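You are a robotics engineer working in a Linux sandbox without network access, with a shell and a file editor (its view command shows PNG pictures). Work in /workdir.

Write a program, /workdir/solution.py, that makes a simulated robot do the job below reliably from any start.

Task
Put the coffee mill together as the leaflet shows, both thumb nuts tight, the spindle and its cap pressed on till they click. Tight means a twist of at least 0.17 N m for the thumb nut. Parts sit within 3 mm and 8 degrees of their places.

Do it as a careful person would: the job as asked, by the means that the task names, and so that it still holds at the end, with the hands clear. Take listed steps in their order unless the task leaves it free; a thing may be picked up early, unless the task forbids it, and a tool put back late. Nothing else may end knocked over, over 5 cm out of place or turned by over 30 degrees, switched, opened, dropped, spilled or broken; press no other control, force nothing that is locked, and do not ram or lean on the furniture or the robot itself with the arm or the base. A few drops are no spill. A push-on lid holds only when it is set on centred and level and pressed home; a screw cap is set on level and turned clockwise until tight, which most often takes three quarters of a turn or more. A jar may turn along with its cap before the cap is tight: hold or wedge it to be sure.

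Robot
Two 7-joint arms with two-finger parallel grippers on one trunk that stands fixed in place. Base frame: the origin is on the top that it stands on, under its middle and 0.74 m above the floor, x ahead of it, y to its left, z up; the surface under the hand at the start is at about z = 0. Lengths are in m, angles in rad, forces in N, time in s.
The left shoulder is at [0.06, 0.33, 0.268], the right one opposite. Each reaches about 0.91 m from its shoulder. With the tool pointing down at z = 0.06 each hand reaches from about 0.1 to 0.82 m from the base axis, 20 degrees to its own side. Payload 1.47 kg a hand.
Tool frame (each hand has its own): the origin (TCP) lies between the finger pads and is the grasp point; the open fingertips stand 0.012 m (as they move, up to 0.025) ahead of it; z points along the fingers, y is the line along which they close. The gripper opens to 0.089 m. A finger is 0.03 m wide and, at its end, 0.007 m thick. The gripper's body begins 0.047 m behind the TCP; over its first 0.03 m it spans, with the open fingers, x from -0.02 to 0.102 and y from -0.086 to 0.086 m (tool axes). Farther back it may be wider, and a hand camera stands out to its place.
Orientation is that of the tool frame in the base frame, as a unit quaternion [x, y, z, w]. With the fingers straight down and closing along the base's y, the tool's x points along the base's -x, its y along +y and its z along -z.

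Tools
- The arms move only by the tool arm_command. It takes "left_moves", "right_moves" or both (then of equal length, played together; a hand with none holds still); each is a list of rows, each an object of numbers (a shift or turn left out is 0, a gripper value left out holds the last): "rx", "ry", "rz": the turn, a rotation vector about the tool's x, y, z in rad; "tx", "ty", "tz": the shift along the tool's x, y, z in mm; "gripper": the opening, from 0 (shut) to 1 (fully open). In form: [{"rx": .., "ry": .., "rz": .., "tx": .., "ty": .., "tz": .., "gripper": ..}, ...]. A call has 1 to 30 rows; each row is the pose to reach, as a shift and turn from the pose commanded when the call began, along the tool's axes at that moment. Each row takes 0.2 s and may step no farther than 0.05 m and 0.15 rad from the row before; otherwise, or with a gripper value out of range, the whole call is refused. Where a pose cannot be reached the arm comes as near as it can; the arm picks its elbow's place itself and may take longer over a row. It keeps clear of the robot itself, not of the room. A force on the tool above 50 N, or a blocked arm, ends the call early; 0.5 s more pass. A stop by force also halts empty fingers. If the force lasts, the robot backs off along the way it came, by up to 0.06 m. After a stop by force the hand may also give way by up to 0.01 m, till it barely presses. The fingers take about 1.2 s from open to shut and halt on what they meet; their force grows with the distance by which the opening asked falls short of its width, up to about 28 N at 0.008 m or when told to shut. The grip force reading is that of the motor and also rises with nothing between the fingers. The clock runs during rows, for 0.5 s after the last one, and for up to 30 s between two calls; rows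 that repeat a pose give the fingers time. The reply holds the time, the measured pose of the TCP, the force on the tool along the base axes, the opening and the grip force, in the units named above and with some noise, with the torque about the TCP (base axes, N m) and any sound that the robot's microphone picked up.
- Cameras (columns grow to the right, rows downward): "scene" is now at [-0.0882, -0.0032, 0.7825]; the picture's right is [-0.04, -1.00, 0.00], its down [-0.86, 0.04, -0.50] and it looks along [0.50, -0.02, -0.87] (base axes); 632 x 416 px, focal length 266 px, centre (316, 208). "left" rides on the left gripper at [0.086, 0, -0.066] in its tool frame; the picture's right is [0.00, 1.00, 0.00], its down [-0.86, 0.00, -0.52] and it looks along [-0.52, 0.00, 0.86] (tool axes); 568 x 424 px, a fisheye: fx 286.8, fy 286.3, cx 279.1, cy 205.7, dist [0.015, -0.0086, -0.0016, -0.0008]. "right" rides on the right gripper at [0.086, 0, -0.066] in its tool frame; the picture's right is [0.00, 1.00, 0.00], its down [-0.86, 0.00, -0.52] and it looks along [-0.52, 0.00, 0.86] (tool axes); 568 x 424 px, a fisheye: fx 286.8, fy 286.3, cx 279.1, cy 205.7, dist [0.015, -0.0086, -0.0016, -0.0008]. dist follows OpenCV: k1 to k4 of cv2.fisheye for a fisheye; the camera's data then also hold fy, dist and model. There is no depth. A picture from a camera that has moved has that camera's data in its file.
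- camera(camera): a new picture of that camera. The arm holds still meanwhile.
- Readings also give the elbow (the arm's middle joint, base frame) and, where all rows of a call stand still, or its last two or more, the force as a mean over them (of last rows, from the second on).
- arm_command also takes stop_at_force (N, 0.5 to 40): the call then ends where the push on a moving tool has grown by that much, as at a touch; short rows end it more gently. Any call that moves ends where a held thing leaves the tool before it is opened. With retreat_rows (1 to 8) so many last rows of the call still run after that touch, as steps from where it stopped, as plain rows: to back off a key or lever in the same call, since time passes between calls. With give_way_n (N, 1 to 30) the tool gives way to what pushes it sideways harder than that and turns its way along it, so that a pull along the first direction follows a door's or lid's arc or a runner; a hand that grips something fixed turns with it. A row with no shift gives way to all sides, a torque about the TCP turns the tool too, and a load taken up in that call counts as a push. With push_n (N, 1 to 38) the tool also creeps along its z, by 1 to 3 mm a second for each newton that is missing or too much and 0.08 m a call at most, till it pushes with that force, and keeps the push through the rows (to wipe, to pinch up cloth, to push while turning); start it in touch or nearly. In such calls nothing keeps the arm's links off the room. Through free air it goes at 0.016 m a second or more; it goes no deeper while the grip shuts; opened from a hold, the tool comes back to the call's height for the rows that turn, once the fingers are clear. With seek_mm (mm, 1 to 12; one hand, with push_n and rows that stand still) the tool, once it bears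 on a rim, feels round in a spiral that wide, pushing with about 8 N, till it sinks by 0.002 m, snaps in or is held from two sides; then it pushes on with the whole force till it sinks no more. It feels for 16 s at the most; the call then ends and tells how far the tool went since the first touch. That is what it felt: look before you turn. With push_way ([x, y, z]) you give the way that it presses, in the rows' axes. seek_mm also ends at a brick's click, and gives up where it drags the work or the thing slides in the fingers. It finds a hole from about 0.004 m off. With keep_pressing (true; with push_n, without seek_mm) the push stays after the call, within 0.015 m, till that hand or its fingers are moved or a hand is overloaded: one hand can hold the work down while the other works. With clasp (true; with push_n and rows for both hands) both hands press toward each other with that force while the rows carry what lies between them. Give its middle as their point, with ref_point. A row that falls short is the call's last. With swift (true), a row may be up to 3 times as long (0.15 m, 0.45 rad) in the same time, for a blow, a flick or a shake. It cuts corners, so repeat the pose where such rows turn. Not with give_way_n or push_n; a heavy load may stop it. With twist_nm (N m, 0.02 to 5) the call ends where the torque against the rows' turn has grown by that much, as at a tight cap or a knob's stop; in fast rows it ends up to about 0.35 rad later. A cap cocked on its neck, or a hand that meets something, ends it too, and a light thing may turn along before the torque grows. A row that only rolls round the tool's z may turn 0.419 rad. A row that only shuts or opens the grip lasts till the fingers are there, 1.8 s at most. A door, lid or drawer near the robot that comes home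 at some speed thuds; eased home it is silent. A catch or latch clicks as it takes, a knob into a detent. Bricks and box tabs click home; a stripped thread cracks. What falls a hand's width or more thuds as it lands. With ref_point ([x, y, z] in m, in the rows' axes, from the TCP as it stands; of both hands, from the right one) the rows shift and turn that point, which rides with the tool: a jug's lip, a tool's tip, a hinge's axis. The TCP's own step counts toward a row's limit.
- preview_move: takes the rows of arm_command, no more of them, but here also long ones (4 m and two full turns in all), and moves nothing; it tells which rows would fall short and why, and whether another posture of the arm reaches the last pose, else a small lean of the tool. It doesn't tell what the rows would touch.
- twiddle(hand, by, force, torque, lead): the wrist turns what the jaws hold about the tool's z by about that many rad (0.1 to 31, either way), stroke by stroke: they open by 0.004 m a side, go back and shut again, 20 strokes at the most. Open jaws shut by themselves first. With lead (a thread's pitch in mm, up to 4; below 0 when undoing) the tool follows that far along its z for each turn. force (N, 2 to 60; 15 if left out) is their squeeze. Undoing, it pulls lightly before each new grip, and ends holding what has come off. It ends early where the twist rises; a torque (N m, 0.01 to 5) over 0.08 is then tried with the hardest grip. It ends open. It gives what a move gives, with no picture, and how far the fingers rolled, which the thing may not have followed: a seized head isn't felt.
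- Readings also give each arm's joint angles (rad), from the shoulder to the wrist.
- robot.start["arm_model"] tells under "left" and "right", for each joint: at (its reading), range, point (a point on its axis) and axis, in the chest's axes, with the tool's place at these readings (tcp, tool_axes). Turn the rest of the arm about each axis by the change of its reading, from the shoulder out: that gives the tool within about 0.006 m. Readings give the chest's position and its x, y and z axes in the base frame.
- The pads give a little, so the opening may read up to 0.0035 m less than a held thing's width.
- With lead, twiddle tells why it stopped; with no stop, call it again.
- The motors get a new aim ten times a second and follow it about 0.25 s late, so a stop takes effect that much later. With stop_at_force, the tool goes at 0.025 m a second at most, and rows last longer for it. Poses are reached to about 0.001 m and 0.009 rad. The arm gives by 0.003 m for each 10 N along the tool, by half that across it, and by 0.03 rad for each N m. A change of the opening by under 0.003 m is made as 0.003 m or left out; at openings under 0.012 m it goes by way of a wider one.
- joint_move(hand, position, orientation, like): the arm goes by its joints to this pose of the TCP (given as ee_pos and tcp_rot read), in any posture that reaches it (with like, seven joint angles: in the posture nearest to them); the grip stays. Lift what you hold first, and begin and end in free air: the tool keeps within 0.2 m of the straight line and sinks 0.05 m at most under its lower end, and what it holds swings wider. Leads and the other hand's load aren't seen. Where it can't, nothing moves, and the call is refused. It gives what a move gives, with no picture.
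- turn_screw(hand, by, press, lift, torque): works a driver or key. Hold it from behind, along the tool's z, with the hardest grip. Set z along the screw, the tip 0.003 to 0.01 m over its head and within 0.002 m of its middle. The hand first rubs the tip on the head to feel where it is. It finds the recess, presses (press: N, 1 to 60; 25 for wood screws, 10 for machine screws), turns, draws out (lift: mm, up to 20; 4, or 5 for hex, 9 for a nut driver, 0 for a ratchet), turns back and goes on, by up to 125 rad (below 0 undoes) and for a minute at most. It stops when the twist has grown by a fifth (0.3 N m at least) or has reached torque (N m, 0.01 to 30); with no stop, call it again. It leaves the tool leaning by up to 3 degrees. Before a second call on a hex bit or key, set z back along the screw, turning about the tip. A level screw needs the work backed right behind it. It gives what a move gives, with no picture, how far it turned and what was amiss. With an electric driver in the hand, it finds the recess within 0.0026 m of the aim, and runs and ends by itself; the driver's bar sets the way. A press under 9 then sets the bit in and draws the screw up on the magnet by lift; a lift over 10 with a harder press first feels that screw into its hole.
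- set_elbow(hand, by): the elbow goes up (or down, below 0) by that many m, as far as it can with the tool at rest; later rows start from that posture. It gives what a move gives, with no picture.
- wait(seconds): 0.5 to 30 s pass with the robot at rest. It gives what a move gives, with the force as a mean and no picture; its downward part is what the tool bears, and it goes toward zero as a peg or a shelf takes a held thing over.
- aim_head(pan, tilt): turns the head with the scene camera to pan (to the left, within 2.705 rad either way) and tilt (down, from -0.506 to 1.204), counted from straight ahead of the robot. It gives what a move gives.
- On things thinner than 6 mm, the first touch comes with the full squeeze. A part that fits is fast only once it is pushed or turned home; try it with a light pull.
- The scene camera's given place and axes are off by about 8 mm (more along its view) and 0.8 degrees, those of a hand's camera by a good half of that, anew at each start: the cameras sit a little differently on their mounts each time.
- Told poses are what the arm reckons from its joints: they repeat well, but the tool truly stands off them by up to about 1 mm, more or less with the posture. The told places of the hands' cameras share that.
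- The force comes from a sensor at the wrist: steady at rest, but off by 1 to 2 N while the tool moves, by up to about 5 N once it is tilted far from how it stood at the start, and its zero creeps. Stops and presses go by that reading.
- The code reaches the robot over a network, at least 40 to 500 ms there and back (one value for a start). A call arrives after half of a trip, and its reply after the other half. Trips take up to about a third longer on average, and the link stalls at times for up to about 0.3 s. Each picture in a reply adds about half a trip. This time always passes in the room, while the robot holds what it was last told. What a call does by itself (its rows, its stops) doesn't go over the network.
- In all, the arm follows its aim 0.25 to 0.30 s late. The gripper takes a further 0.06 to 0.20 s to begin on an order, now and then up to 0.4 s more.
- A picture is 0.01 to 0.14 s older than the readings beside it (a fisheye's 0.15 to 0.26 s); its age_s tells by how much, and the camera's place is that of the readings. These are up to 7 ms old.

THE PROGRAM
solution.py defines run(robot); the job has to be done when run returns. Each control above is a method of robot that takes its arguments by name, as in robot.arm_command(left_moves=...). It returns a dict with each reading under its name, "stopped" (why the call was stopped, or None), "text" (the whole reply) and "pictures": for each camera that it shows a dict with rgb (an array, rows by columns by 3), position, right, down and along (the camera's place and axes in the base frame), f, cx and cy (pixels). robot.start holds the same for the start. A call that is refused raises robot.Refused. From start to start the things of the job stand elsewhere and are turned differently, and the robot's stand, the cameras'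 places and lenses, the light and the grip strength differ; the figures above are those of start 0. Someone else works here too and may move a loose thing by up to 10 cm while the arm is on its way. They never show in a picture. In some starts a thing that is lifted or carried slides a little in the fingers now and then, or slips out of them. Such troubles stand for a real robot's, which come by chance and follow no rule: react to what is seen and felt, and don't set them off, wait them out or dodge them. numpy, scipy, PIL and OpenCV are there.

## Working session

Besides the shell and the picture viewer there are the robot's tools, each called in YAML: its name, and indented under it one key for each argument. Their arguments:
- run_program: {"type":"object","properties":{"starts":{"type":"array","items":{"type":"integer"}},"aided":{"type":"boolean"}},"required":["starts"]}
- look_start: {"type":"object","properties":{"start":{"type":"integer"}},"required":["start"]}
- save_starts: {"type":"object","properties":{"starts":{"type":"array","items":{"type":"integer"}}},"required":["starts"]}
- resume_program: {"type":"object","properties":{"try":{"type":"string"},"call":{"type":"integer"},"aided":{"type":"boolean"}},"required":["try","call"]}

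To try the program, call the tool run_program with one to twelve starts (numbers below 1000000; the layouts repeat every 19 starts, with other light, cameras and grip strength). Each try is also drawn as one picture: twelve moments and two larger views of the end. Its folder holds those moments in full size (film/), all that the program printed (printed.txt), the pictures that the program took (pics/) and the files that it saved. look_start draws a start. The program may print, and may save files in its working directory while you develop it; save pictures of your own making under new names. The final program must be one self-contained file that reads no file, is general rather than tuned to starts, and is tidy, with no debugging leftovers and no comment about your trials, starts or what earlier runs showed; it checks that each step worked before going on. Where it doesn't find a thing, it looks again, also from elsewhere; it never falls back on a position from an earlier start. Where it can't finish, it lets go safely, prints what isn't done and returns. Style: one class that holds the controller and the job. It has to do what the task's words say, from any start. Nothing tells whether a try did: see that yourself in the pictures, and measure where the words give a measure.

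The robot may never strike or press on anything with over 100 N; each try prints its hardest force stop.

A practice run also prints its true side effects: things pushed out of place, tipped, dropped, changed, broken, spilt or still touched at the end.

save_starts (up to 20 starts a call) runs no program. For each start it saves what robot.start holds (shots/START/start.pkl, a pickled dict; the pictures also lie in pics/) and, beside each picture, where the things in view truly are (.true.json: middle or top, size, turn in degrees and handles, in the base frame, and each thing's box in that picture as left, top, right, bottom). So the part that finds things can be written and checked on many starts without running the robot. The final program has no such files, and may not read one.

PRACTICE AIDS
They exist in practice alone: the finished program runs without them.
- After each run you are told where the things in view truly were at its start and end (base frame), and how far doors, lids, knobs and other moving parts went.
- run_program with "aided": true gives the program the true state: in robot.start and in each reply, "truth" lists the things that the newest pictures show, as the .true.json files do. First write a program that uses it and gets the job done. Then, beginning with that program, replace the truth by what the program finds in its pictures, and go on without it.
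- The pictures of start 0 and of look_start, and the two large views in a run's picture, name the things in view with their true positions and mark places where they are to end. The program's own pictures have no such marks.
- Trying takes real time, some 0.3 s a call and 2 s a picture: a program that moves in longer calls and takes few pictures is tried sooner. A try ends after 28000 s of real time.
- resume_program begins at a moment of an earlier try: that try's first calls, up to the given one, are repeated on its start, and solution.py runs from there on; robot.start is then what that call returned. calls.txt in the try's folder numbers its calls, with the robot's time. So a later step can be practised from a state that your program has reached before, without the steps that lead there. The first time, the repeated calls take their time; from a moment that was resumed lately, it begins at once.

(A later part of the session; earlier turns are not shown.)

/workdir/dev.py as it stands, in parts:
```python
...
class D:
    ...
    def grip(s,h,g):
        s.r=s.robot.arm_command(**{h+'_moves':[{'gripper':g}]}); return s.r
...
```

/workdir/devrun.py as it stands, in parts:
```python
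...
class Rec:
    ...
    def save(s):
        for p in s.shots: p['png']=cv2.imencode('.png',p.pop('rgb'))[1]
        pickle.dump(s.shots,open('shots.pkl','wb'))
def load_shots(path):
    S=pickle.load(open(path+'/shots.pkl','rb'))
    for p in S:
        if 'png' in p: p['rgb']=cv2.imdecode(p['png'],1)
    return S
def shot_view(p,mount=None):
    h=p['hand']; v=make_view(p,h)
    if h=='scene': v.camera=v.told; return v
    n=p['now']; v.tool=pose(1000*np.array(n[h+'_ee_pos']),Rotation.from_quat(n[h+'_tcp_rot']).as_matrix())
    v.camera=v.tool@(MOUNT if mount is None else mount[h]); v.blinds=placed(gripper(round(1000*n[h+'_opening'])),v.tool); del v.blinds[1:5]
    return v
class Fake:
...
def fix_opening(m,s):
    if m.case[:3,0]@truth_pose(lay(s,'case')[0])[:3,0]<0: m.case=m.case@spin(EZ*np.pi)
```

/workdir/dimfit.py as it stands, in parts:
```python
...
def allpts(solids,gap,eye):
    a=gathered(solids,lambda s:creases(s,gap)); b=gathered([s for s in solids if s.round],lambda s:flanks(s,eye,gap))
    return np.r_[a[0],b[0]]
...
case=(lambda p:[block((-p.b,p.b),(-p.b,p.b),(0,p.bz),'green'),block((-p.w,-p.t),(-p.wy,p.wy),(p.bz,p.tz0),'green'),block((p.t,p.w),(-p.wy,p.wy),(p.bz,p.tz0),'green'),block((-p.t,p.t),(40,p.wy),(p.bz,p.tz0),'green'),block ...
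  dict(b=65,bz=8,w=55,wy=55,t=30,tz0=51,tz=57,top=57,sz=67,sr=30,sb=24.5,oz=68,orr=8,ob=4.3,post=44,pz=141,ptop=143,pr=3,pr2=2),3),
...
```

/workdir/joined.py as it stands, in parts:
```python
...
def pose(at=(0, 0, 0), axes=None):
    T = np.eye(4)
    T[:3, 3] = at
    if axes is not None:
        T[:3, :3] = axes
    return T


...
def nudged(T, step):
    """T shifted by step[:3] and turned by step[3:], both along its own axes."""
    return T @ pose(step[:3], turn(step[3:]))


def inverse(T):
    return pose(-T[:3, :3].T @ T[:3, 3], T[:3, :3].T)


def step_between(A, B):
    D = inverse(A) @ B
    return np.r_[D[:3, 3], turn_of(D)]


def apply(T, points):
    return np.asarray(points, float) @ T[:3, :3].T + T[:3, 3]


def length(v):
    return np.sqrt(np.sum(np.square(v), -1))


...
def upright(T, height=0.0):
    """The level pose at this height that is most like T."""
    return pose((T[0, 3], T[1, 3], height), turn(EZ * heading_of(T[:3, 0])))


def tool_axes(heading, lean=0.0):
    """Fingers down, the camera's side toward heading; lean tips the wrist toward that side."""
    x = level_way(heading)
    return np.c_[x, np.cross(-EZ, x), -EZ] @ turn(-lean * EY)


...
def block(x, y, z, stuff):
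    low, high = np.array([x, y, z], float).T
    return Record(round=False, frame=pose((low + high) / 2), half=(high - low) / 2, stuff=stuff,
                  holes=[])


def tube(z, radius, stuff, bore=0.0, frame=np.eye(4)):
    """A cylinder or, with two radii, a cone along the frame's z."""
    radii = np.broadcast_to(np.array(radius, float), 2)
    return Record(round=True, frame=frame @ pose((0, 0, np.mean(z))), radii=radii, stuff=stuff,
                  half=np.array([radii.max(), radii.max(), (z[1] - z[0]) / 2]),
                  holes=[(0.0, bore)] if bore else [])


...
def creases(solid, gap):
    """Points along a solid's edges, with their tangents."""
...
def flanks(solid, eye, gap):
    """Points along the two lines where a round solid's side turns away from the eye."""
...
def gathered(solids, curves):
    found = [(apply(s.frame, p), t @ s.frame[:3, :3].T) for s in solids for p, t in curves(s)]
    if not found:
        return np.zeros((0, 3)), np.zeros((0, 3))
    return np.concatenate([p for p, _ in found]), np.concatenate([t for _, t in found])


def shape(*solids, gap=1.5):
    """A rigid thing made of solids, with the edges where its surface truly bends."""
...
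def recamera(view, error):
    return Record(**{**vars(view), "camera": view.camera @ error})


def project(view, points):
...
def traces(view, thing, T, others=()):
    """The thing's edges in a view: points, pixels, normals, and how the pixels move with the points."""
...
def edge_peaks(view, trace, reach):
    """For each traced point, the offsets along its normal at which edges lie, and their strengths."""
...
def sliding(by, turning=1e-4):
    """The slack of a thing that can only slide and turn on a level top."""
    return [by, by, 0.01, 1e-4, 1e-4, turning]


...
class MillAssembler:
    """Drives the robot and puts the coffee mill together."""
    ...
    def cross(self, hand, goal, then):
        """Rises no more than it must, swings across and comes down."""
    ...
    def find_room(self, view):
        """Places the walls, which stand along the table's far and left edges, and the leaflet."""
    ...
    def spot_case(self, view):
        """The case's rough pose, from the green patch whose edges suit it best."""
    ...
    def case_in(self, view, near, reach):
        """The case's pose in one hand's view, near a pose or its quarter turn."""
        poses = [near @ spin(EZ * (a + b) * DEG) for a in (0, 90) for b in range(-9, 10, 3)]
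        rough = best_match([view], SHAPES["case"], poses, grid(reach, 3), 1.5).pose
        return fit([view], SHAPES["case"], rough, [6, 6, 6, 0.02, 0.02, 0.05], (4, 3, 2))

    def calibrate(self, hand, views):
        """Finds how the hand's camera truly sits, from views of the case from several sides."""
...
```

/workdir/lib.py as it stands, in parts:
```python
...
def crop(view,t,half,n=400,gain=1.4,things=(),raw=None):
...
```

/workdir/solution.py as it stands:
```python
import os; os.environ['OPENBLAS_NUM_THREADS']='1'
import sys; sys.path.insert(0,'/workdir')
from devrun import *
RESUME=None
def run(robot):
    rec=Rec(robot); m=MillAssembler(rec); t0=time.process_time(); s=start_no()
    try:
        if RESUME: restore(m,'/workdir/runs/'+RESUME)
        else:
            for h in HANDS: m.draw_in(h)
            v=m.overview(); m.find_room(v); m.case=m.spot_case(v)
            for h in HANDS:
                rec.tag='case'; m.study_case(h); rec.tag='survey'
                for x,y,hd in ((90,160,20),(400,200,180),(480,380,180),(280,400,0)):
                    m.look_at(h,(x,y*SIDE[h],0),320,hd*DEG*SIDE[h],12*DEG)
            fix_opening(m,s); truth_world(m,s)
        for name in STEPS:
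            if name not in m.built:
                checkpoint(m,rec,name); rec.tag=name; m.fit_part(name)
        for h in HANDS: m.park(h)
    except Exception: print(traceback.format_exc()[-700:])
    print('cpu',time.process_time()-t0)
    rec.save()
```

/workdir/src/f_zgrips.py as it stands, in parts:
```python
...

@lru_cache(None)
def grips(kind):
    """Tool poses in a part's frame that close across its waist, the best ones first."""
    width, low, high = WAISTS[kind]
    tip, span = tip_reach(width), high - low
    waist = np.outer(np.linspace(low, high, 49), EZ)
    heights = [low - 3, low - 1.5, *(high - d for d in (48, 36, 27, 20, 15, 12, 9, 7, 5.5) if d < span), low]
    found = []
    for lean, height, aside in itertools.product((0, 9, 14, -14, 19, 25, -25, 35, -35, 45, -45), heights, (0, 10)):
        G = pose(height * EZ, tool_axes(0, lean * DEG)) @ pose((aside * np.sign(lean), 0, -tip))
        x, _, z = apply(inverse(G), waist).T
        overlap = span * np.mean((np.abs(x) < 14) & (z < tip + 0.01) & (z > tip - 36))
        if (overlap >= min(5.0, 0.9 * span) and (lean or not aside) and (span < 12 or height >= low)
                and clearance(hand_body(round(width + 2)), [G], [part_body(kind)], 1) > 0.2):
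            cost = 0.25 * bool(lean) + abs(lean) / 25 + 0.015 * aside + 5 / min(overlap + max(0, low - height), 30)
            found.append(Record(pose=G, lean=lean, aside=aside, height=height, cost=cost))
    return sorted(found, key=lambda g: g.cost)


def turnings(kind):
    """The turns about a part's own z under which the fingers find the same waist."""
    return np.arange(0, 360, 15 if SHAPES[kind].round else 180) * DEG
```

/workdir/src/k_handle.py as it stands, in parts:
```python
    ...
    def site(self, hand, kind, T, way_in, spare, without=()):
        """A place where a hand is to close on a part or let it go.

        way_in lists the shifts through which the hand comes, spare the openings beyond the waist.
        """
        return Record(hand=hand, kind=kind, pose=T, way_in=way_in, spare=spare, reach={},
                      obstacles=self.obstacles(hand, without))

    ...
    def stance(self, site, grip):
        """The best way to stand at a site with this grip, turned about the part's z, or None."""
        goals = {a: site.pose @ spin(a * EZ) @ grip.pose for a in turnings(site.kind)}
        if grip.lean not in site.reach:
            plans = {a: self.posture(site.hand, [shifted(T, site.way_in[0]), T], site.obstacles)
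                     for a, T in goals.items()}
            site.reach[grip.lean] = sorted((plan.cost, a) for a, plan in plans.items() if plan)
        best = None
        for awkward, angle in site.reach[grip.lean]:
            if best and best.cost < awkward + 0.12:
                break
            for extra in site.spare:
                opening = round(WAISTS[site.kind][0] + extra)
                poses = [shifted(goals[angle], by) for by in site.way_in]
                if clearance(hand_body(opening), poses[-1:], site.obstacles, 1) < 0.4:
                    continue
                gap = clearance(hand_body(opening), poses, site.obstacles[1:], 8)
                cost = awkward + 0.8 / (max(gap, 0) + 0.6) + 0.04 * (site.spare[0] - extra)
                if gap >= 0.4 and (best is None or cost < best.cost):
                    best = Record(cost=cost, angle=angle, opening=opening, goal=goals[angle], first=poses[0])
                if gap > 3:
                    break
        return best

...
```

```bash
cd /workdir && python3 - <<'E'
p='/workdir/src/f_zgrips.py'; s=open(p).read()
s=s.replace('''    for lean, height, aside in itertools.product((0, 9, 14, -14, 19, 25, -25, 35, -35, 45, -45), heights, (0, 10)):
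        G = pose(height * EZ, tool_axes(0, lean * DEG)) @''','''    sides = (0, np.pi) if len(turnings(kind)) == 1 else (0,)
    for side, lean, height, aside in itertools.product(sides, LEANS, heights, (0, 10)):
        G = pose(height * EZ, tool_axes(side, lean * DEG)) @''').replace("Record(pose=G, lean=lean,","Record(pose=G, side=side, lean=lean,")
s=s.replace('''@lru_cache(None)
def grips''','''LEANS = (0, 9, 14, -14, 19, 25, -25, 35, -35, 45, -45)


@lru_cache(None)
def grips''')
s=s.replace('''under which the fingers find the same waist."""
    return np.arange(0, 360, 15 if SHAPES[kind].round else 180) * DEG''','''that leave it as it is."""
    return np.arange(0, 360, 15 if SHAPES[kind].round else 180 if kind == "bridge" else 360) * DEG''')
open(p,'w').write(s)
p='/workdir/src/k_handle.py'; s=open(p).read()
s=s.replace("if grip.lean not in site.reach","if (grip.side, grip.lean) not in site.reach").replace("site.reach[grip.lean]","site.reach[grip.side, grip.lean]")
open(p,'w').write(s)
E
python3 -c "from devrun import *; print(len(grips('drawer')),len(grips('crank')))"
```

```text
171 239
```

run_program:
  starts: [0,22]
  aided: true

```text
start 0: the program ran to its end; ended at 158 s after 89 calls; force stops 0; side effects: none; picture: runs/012_start0/film.png
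truly, at the start (base frame, m): coffee mill case middle [0.284, -0.033, 0.072], turned -100.0 degrees; grounds box middle [0.286, 0.11, 0.027], turned -116.0 degrees; cone burr middle [0.441, 0.22, 0.02], turned 150.0 degrees; ring burr middle [0.452, 0.311, 0.02], turned 108.0 degrees; burr spring middle [0.394, 0.229, 0.019], turned -29.0 degrees; thrust washer middle [0.31, 0.2, 0.018], turned -90.0 degrees; copper hopper middle [0.18, 0.239, 0.025], turned -135.0 degrees; bridge bar middle [0.46, -0.25, 0.02], turned -90.0 degrees; grind collar middle [0.461, -0.463, 0.009], turned 127.0 degrees; crank arm middle [0.47, -0.373, 0.021], turned 89.0 degrees; crank grip middle [0.224, -0.293, 0.018], turned 90.0 degrees; mill spindle middle [0.46, 0.115, 0.063], turned -90.0 degrees; thumb nut middle [0.632, -0.347, 0.007], turned 39.0 degrees; thumb nut middle [0.35, -0.366, 0.015], turned 177.0 degrees; spindle cap middle [0.358, -0.281, 0.016], turned -89.0 degrees; blue crank board middle [0.38, -0.295, 0.01], turned -90.0 degrees
truly, at the end (base frame, m): coffee mill case middle [0.284, -0.033, 0.072], turned -100.0 degrees; grounds box middle [0.226, -0.024, 0.031], turned -100.0 degrees; cone burr middle [0.441, 0.22, 0.02], turned 150.0 degrees; thrust washer middle [0.31, 0.2, 0.018], turned -90.0 degrees; copper hopper middle [0.18, 0.239, 0.025], turned -135.0 degrees; bridge bar middle [0.46, -0.25, 0.02], turned -90.0 degrees; grind collar middle [0.461, -0.463, 0.009], turned 127.0 degrees; crank arm middle [0.47, -0.373, 0.021], turned 89.0 degrees; crank grip middle [0.224, -0.293, 0.018], turned 90.0 degrees; thumb nut middle [0.632, -0.347, 0.007], turned 39.0 degrees; thumb nut middle [0.35, -0.366, 0.015], turned 177.0 degrees; spindle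 cap middle [0.358, -0.281, 0.016], turned -89.0 degrees; blue burr board middle [0.38, 0.195, 0.017], turned -90.0 degrees; blue crank board middle [0.38, -0.295, 0.01], turned -90.0 degrees; coffee mill leaflet middle [0.6, -0.05, 0.133], turned -90.0 degrees
drawer left 0 8
  located drawer [ 0.31 -0.25] 0.54
  grasp off [ 0.17 -0.36 -0.49] opening 56.5 56
  case [1.21 1.01 0.06] 0.48
  in [0.87 0.14 0.3 ] [-0.3  0.6  0.1]
  left 1.6986895078222446
^^^^^^^^^^^^^^^^^^^^^^^^^^^^^^^^^^^^^^
  File "/workdir/joined.py", line 699, in play
    return self.call("arm_command", **{hand + "_moves": rows}, **options)
           ~~~~~~~~~^^^^^^^^^^^^^^^^^^^^^^^^^^^^^^^^^^^^^^^^^^^^^^^^^^^^^
  File "/workdir/joined.py", line 679, in call
    reply = getattr(self.robot, control)(**arguments)
  File "/workdir/devrun.py", line 10, in f
    try: r=getattr(s._r,name)(**k)
           ~~~~~~~~~~~~~~~~~~^^^^^
    return self._answer()
           ~~~~~~~~~~~~^^
Refused: row 1 steps farther than a row can; nothing moved

cpu 8.591637203

start 22: the program ran to its end; ended at 146 s after 88 calls; force stops 0; side effects: none; picture: runs/012_start22/film.png
truly, at the start (base frame, m): coffee mill case middle [0.34, 0.014, 0.072], turned 88.0 degrees; grounds box middle [0.556, 0.381, 0.019], turned -58.0 degrees; cone burr middle [0.402, 0.112, 0.017], turned 95.0 degrees; ring burr middle [0.184, 0.129, 0.012], turned -95.0 degrees; burr spring middle [0.364, 0.217, 0.019], turned 134.0 degrees; thrust washer middle [0.31, 0.25, 0.018], turned -90.0 degrees; copper hopper middle [0.199, 0.271, 0.025], turned 43.0 degrees; bridge bar middle [0.46, -0.2, 0.02], turned -90.0 degrees; grind collar middle [0.388, -0.451, 0.009], turned -147.0 degrees; crank arm middle [0.361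, -0.164, 0.021], turned -121.0 degrees; crank grip middle [0.186, -0.109, 0.018], turned -114.0 degrees; mill spindle middle [0.46, 0.165, 0.063], turned -90.0 degrees; thumb nut middle [0.365, -0.362, 0.015], turned 101.0 degrees; thumb nut middle [0.204, -0.232, 0.007], turned -86.0 degrees; spindle cap middle [0.358, -0.253, 0.016], turned 29.0 degrees; coffee mill leaflet middle [0.6, 0.0, 0.133], turned -90.0 degrees
truly, at the end (base frame, m): coffee mill case middle [0.34, 0.014, 0.072], turned 88.0 degrees; grounds box middle [0.398, 0.013, 0.031], turned 88.0 degrees; cone burr middle [0.402, 0.112, 0.017], turned 95.0 degrees; ring burr middle [0.184, 0.129, 0.012], turned -95.0 degrees; burr spring middle [0.364, 0.217, 0.019], turned 134.0 degrees; thrust washer middle [0.31, 0.25, 0.018], turned -90.0 degrees; copper hopper middle [0.199, 0.271, 0.025], turned 43.0 degrees; bridge bar middle [0.46, -0.2, 0.02], turned -90.0 degrees; grind collar middle [0.388, -0.451, 0.009], turned -147.0 degrees; crank arm middle [0.361, -0.164, 0.021], turned -121.0 degrees; crank grip middle [0.186, -0.109, 0.018], turned -114.0 degrees; mill spindle middle [0.46, 0.165, 0.063], turned -90.0 degrees; thumb nut middle [0.365, -0.362, 0.015], turned 101.0 degrees; thumb nut middle [0.204, -0.232, 0.007], turned -86.0 degrees; spindle cap middle [0.358, -0.253, 0.016], turned 29.0 degrees; coffee mill leaflet middle [0.6, 0.0, 0.133], turned -90.0 degrees
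drawer left 0 8
  located drawer [-0.4   0.09] 0.32
  grasp off [ 0.14 -0.51  0.41] opening 56.4 56
  case [ 0.96  1.05 -0.02] 0.64
  in [-0.21 -0.48 -0.5 ] [-0.3 -0.3 -0.6]
  left 2.000225337078419
^^^^^^^^^^^^^^^^^^^^^^^^^^^^^^^^^^^^^^
  File "/workdir/joined.py", line 699, in play
    return self.call("arm_command", **{hand + "_moves": rows}, **options)
           ~~~~~~~~~^^^^^^^^^^^^^^^^^^^^^^^^^^^^^^^^^^^^^^^^^^^^^^^^^^^^^
  File "/workdir/joined.py", line 679, in call
    reply = getattr(self.robot, control)(**arguments)
  File "/workdir/devrun.py", line 10, in f
    try: r=getattr(s._r,name)(**k)
           ~~~~~~~~~~~~~~~~~~^^^^^
    return self._answer()
           ~~~~~~~~~~~~^^
Refused: row 1 steps farther than a row can; nothing moved

cpu 8.672451989999999
```

```bash
cd /workdir && sed -n 1,48p dimfit.py | cut -c1-220
```

```text
from lib import *
def allpts(solids,gap,eye):
    a=gathered(solids,lambda s:creases(s,gap)); b=gathered([s for s in solids if s.round],lambda s:flanks(s,eye,gap))
    return np.r_[a[0],b[0]]
def dimfit(items,lens_free,err0,reach=(5,4,3,3,2,2,2),verbose=True):
    """items: list of dict(views,build,p,sig,T,slack,gap); joint fit with per-hand mount errors"""
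    err=dict(err0); hands=['left','right']
    for it in items: it['p0']=dict(it['p']); it['T0']=it['T'].copy()
    for span in reach:
        off=12; idx=[]
        for it in items: idx.append(off); off+=6+len(it['p'])
        Js=[];Os=[];Ss=[]; stiff=np.zeros(off); stray=np.zeros(off)
        for k,h in enumerate(hands):
            stiff[6*k:6*k+6]=1/np.square(lens_free); stray[6*k:6*k+6]=step_between(np.eye(4) if lens_free[0]>.1 else err0[h],err[h])
        for it,o in zip(items,idx):
            keys=list(it['p']); gap=it['gap']; T=it['T']
            sol=it['build'](Record(**it['p'])); th=shape(*sol,gap=gap); it['shape']=th
            stiff[o:o+6]=1/np.square(it['slack']); stray[o:o+6]=step_between(it['T0'],T)
            for j,k in enumerate(keys): stiff[o+6+j]=1/it.get('sig',{}).get(k,3)**2; stray[o+6+j]=it['p'][k]-it['p0'][k]
            for v in it['views']:
                v.camera=v.told@err[v.hand]
                tr=traces(v,th,T)
                if not len(tr.points): continue
                eye=apply(inverse(T),v.camera[:3,3]); A=allpts(sol,gap,eye); loc=apply(inverse(T),tr.points)
                from scipy.spatial import cKDTree
                ii=cKDTree(A).query(loc)[1]
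                J=np.zeros((len(loc),off)); a=tr.across@T[:3,:3]
                J[:,o:o+6]=np.c_[a,np.cross(loc,a)]
                c=tr.across@v.camera[:3,:3]; hk=6*hands.index(v.hand)
                J[:,hk:hk+6]=-np.c_[c,np.cross(apply(inverse(v.camera),tr.points),c)]
                for j,k in enumerate(keys):
                    for e in (1e-4,-1e-4):
                        B=allpts(it['build'](Record(**{**it['p'],k:it['p'][k]+e})),gap,eye)
                        if len(B)==len(A): J[:,o+6+j]=((B-A)[ii]/e*a).sum(1); break
                pk=edge_peaks(v,tr,span); Js.append(J);Os.append(pk[0]);Ss.append(pk[1])
        J,O,S=map(np.concatenate,(Js,Os,Ss)); step=np.zeros(off)
        for width in np.geomspace(.6*span,max(.2*span,.55),8):
            m=O-(J@step)[:,None]; odds=S*np.exp(-.5*(m/width)**2); w=odds/(odds.sum(1,keepdims=True)+.15)
            H=(J.T*(w.sum(1)/(3*width)**2))@J+np.diag(stiff)
            step+=np.linalg.solve(H,J.T@(w*m).sum(1)/(3*width)**2-stiff*(stray+step))
        for k,h in enumerate(hands): err[h]=nudged(err[h],step[6*k:6*k+6])
        for it,o in zip(items,idx):
            it['T']=nudged(it['T'],step[o:o+6])
            for j,k in enumerate(it['p']): it['p'][k]+=step[o+6+j]
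    sd=np.sqrt(np.diag(np.linalg.inv(H)))
    if verbose:
        print('support',odds.max(1).mean())
        for k,h in enumerate(hands): print(h,step_between(np.eye(4),err[h])*[1,1,1,57.3,57.3,57.3],sd[6*k:6*k+6]*[1,1,1,57.3,57.3,57.3])
```

```bash
cd /workdir && cat > gfit.py <<'E'
"""global dimension fit: groups = (views, T, slack, lens slack); each group has its own pose and mount error"""
from devrun import *
from dimfit import allpts
from scipy.spatial import cKDTree
def gfit(groups,build,p,sig={},gap=3,reach=(4,3,3,2,2,2),others=()):
    keys=list(p); p0=dict(p); p=dict(p); n=len(keys)+12*len(groups)
    for g in groups: g.T0=g.T.copy(); g.err=np.eye(4)
    for span in reach:
        sol=build(Record(**p)); th=shape(*sol,gap=gap); alt=[]
        stiff=np.r_[[1/sig.get(k,3)**2 for k in keys],np.concatenate([1/np.square(np.r_[g.slack,g.lens]) for g in groups])]
        stray=np.r_[[p[k]-p0[k] for k in keys],np.concatenate([np.r_[step_between(g.T0,g.T),step_between(np.eye(4),g.err)] for g in groups])]
        alts=[[(e,build(Record(**{**p,k:p[k]+e}))) for e in(1e-4,-1e-4)] for k in keys]
        Js=[];Os=[];Ss=[]
        for i,g in enumerate(groups):
            o=len(keys)+12*i
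            for v in g.views:
                v=recamera(v,g.err); tr=traces(v,th,g.T,getattr(g,'others',()))
                if len(tr.points)<10: continue
                eye=apply(inverse(g.T),v.camera[:3,3]); A=allpts(sol,gap,eye); loc=apply(inverse(g.T),tr.points); ii=cKDTree(A).query(loc)[1]
                J=np.zeros((len(loc),n),np.float32); a=tr.across@g.T[:3,:3]; c=tr.across@v.camera[:3,:3]
                J[:,o:o+12]=np.c_[a,np.cross(loc,a),-c,-np.cross(apply(inverse(v.camera),tr.points),c)]
                for j in range(len(keys)):
                    for e,s in alts[j]:
                        B=allpts(s,gap,eye)
                        if len(B)==len(A): J[:,j]=((B-A)[ii]/e*a).sum(1); break
                pk=edge_peaks(v,tr,span); Js.append(J);Os.append(pk[0]);Ss.append(pk[1])
        J,O,S=map(np.concatenate,(Js,Os,Ss)); J=J.astype(float); step=np.zeros(n)
        for width in np.geomspace(.6*span,max(.2*span,.55),8):
            m=O-(J@step)[:,None]; odds=S*np.exp(-.5*(m/width)**2); w=odds/(odds.sum(1,keepdims=True)+.15)
            H=(J.T*(w.sum(1)/(3*width)**2))@J+np.diag(stiff)
            step+=np.linalg.solve(H,J.T@(w*m).sum(1)/(3*width)**2-stiff*(stray+step))
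        for j,k in enumerate(keys): p[k]+=step[j]
        for i,g in enumerate(groups):
            o=len(keys)+12*i; g.T=nudged(g.T,step[o:o+6]); g.err=nudged(g.err,step[o+6:o+12])
    sd=np.sqrt(np.diag(np.linalg.inv(H)))
    print('support %.3f'%odds.max(1).mean(),' '.join(f'{k}={p[k]:.2f}({sd[j]:.2f})' for j,k in enumerate(keys)))
    return p,shape(*build(Record(**p)),gap=gap)
E
cat > t_case.py <<'E'
from gfit import *
G=[]
for run in ('012_start0','012_start22','011_start25','010_start39'):
    S=load_shots('runs/'+run); s=int(run.split('start')[1]); m=MillAssembler(Fake(S[0]['now']))
    v=shot_view(S[0]); m.find_room(v); m.case=m.spot_case(v)
    for h in HANDS:
        V=[shot_view(p) for p in S if p['hand']==h and p['tag']=='case']
        m.case=upright(m.case_in(V[0],m.case,30).pose); m.calibrate(h,V); fix_opening(m,s)
        V=[shot_view(p,m.mount) for p in S if p['hand']==h and p['tag'] in('case','survey')]
        V=[v for v in V if length(project(v,m.case[:3,3]+60*EZ)-v.centre)<230]
        G.append(Record(views=V,T=m.case,slack=[3,3,.4,1e-4,1e-4,.03],lens=LENS_SLACK,name=run+h,m=m.mount[h]))
def build(p):
    return [block((-p.b,p.b),(-p.b,p.b),(p.z0,p.z1),'g'),block((-p.wx,-p.t),(-p.wy,p.wy),(p.z1,p.z2),'g'),block((p.t,p.wx),(-p.wy,p.wy),(p.z1,p.z2),'g'),
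      block((-p.t,p.t),(40,p.wy),(p.z1,p.z2),'g'),block((-p.top,p.top),(-p.top,p.top),(p.z2,p.z3),'g'),tube((p.z3,p.z4),p.sr,'d',bore=p.sb),tube((p.z3,p.z5),p.br,'d',bore=p.bb),
      *[tube((p.z3,p.z6),p.pr,'s',frame=pose((x,0,0))) for x in(-p.post,p.post)],*[tube((p.z7,p.z6),p.tr,'s',frame=pose((x,0,0))) for x in(-p.post,p.post)]]
p,th=gfit(G,build,dict(b=64.5,z0=3,z1=11.5,wx=52,wy=52,t=30,z2=52.5,top=55.5,z3=60.5,z4=71,sr=30.8,sb=25,z5=71,br=8.8,bb=4.4,z6=143,pr=2.5,post=44,z7=127,tr=3),gap=3)
for g in G: print(g.name,g.T[2,3].round(2),step_between(MOUNT,g.m@g.err)*[1,1,1,57,57,57],[np.round(fit([recamera(v,g.err)],th,g.T,sliding(3,.02),(3,2)).pose[:2,3]-g.T[:2,3],1).tolist() for v in g.views])
g=G[0]; save('v/a.png',[crop(recamera(g.views[k],g.err),g.T[:3,3]+65*EZ,95,520,2,things=t) for t in([],[(th,g.T)]) for k in(1,3,2)],3)
E
python3 t_case.py
```

```text
Traceback (most recent call last):
  File "/workdir/t_case.py", line 1, in <module>
    from gfit import *
  File "/workdir/gfit.py", line 3, in <module>
    from dimfit import allpts
  File "/workdir/dimfit.py", line 51, in <module>
    FW=FORWARD
       ^^^^^^^
NameError: name 'FORWARD' is not defined. Did you mean: 'FOREARM'?
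```

View /workdir/v/a.png

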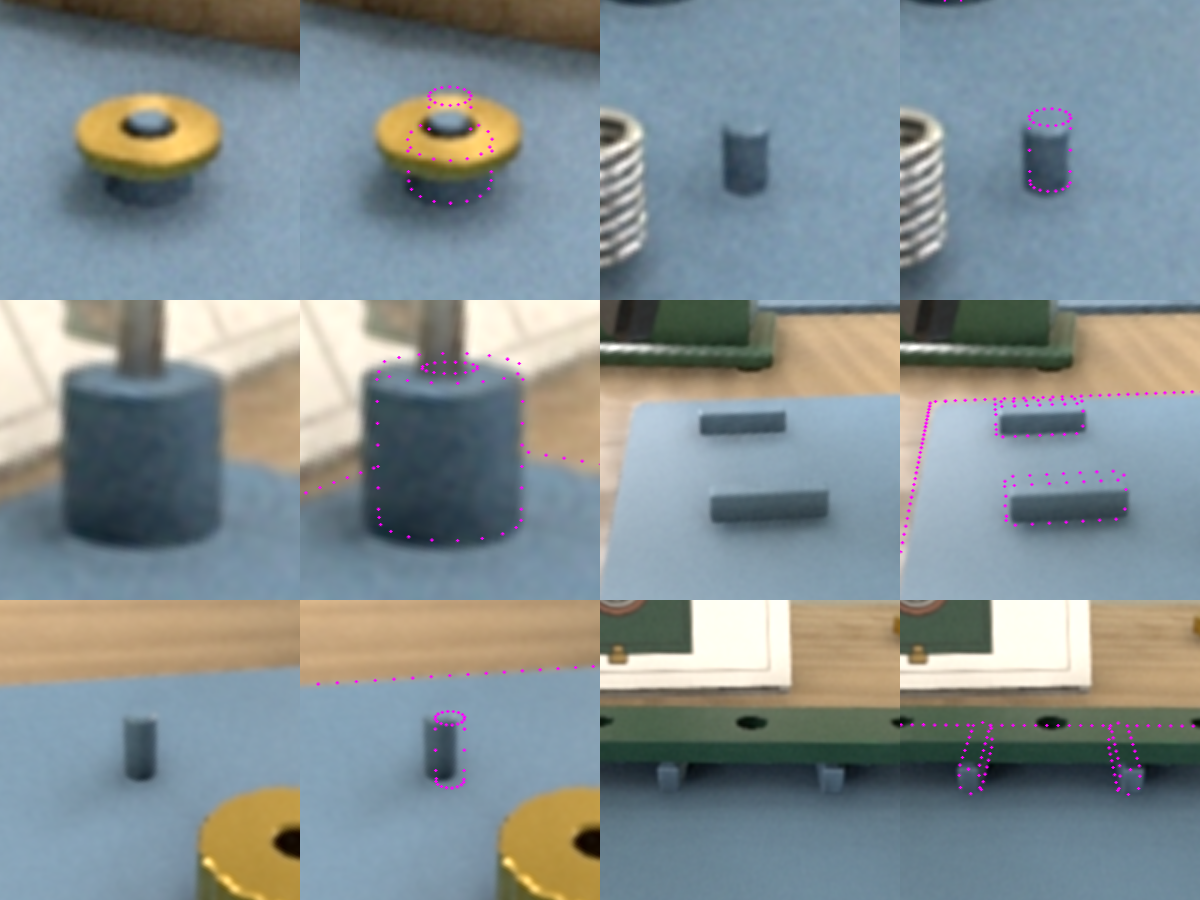

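```bash
cd /workdir && python3 - <<'E'
s=open('gfit.py').read().replace("from dimfit import allpts\n","""def allpts(solids,gap,eye):
    return np.r_[gathered(solids,lambda s:creases(s,gap))[0],gathered([s for s in solids if s.round],lambda s:flanks(s,eye,gap))[0]]
""")
open('gfit.py','w').write(s)
E
python3 t_case.py
```

```text
support 0.511 b=64.68(0.03) z0=5.02(0.21) z1=10.77(0.18) wx=52.28(0.06) wy=51.49(0.07) t=29.56(0.12) z2=53.81(0.19) top=55.75(0.03) z3=60.17(0.17) z4=71.36(0.17) sr=30.72(0.03) sb=24.87(0.03) z5=71.50(0.18) br=8.64(0.05) bb=4.19(0.06) z6=142.89(0.17) pr=2.67(0.02) post=44.11(0.03) z7=127.85(0.19) tr=2.49(0.03)
012_start0left -0.13 [ 2.92  0.41 -2.12 -0.44 -0.38 -0.17] [[0.2, -0.0], [-0.2, 0.1], [-0.1, -0.0], [-0.2, -0.0], [0.0, 0.2]]
012_start0right -0.15 [ 0.06 -4.73  3.35  0.26  0.09  0.83] [[-0.1, -0.1], [-0.1, 0.1], [-0.1, 0.1], [-0.1, -0.2], [0.2, 0.1], [0.1, -0.1], [0.0, -0.1]]
012_start22left 0.24 [ 2.62  2.72  2.12  0.29 -0.11 -0.37] [[-0.0, -0.2], [-0.0, -0.4], [0.1, 0.0], [0.0, 0.1], [0.2, 0.3], [-0.2, 0.2]]
012_start22right -0.36 [ 2.75  1.09 -0.54  0.1  -0.3  -0.08] [[0.1, -0.3], [-0.0, 0.2], [-0.3, 0.1], [-0.0, 0.0], [0.1, 0.1], [0.1, 0.1]]
011_start25left 0.0 [ -3.09  -1.75 -11.99  -0.22   0.13  -0.26] [[0.3, 0.5], [0.2, -0.1], [0.1, 0.1], [-0.5, -0.1], [-0.1, -0.0], [0.1, -0.1], [0.0, 0.2]]
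011_start25right 0.11 [ 1.77 -0.98 -6.23  0.01  0.02  0.55] [[-0.1, 0.1], [0.2, 0.1], [0.1, -0.1], [-0.1, -0.0], [-0.1, 0.2]]
010_start39left 0.55 [-0.19  0.07 -2.15 -0.4  -0.5  -0.47] [[-0.5, 0.3], [0.3, 0.2], [-0.0, 0.1], [0.2, -0.3], [0.1, -0.1], [0.0, -0.1], [0.0, -0.2]]
010_start39right -0.19 [-1.16  3.94  7.59  0.13 -0.15 -0.57] [[0.4, 0.1], [0.1, -0.5], [-0.3, -0.1], [-0.2, 0.2], [0.0, -0.1]]
```

```bash
cd /workdir; ls; wc -l src/*.py devrun.py solution.py lib.py
```

```text
__pycache__
camlib.py
dev.py
devrun.py
dimfit.py
gfit.py
joined.py
layouts.pkl
lib.py
mklay.py
pics
runs
shots
solution.py
src
start0
t_b2.py
t_board.py
t_cal.py
t_cal2.py
t_case.py
t_dims.py
t_dims2.py
t_grip.py
t_ik.py
t_leaf.py
t_mast.py
t_park.py
t_plan.py
t_ring.py
t_scene.py
t_st.py
t_wall.py
tl.py
v
   97 src/a_head.py
  120 src/b_shapes.py
   70 src/c_parts.py
  150 src/d_vision.py
   96 src/e_arm.py
   88 src/f_space.py
   28 src/f_zgrips.py
  254 src/g_motion.py
   81 src/h_find.py
   55 src/k_handle.py
  144 src/l_work.py
   63 devrun.py
   23 solution.py
   26 lib.py
 1295 total
```

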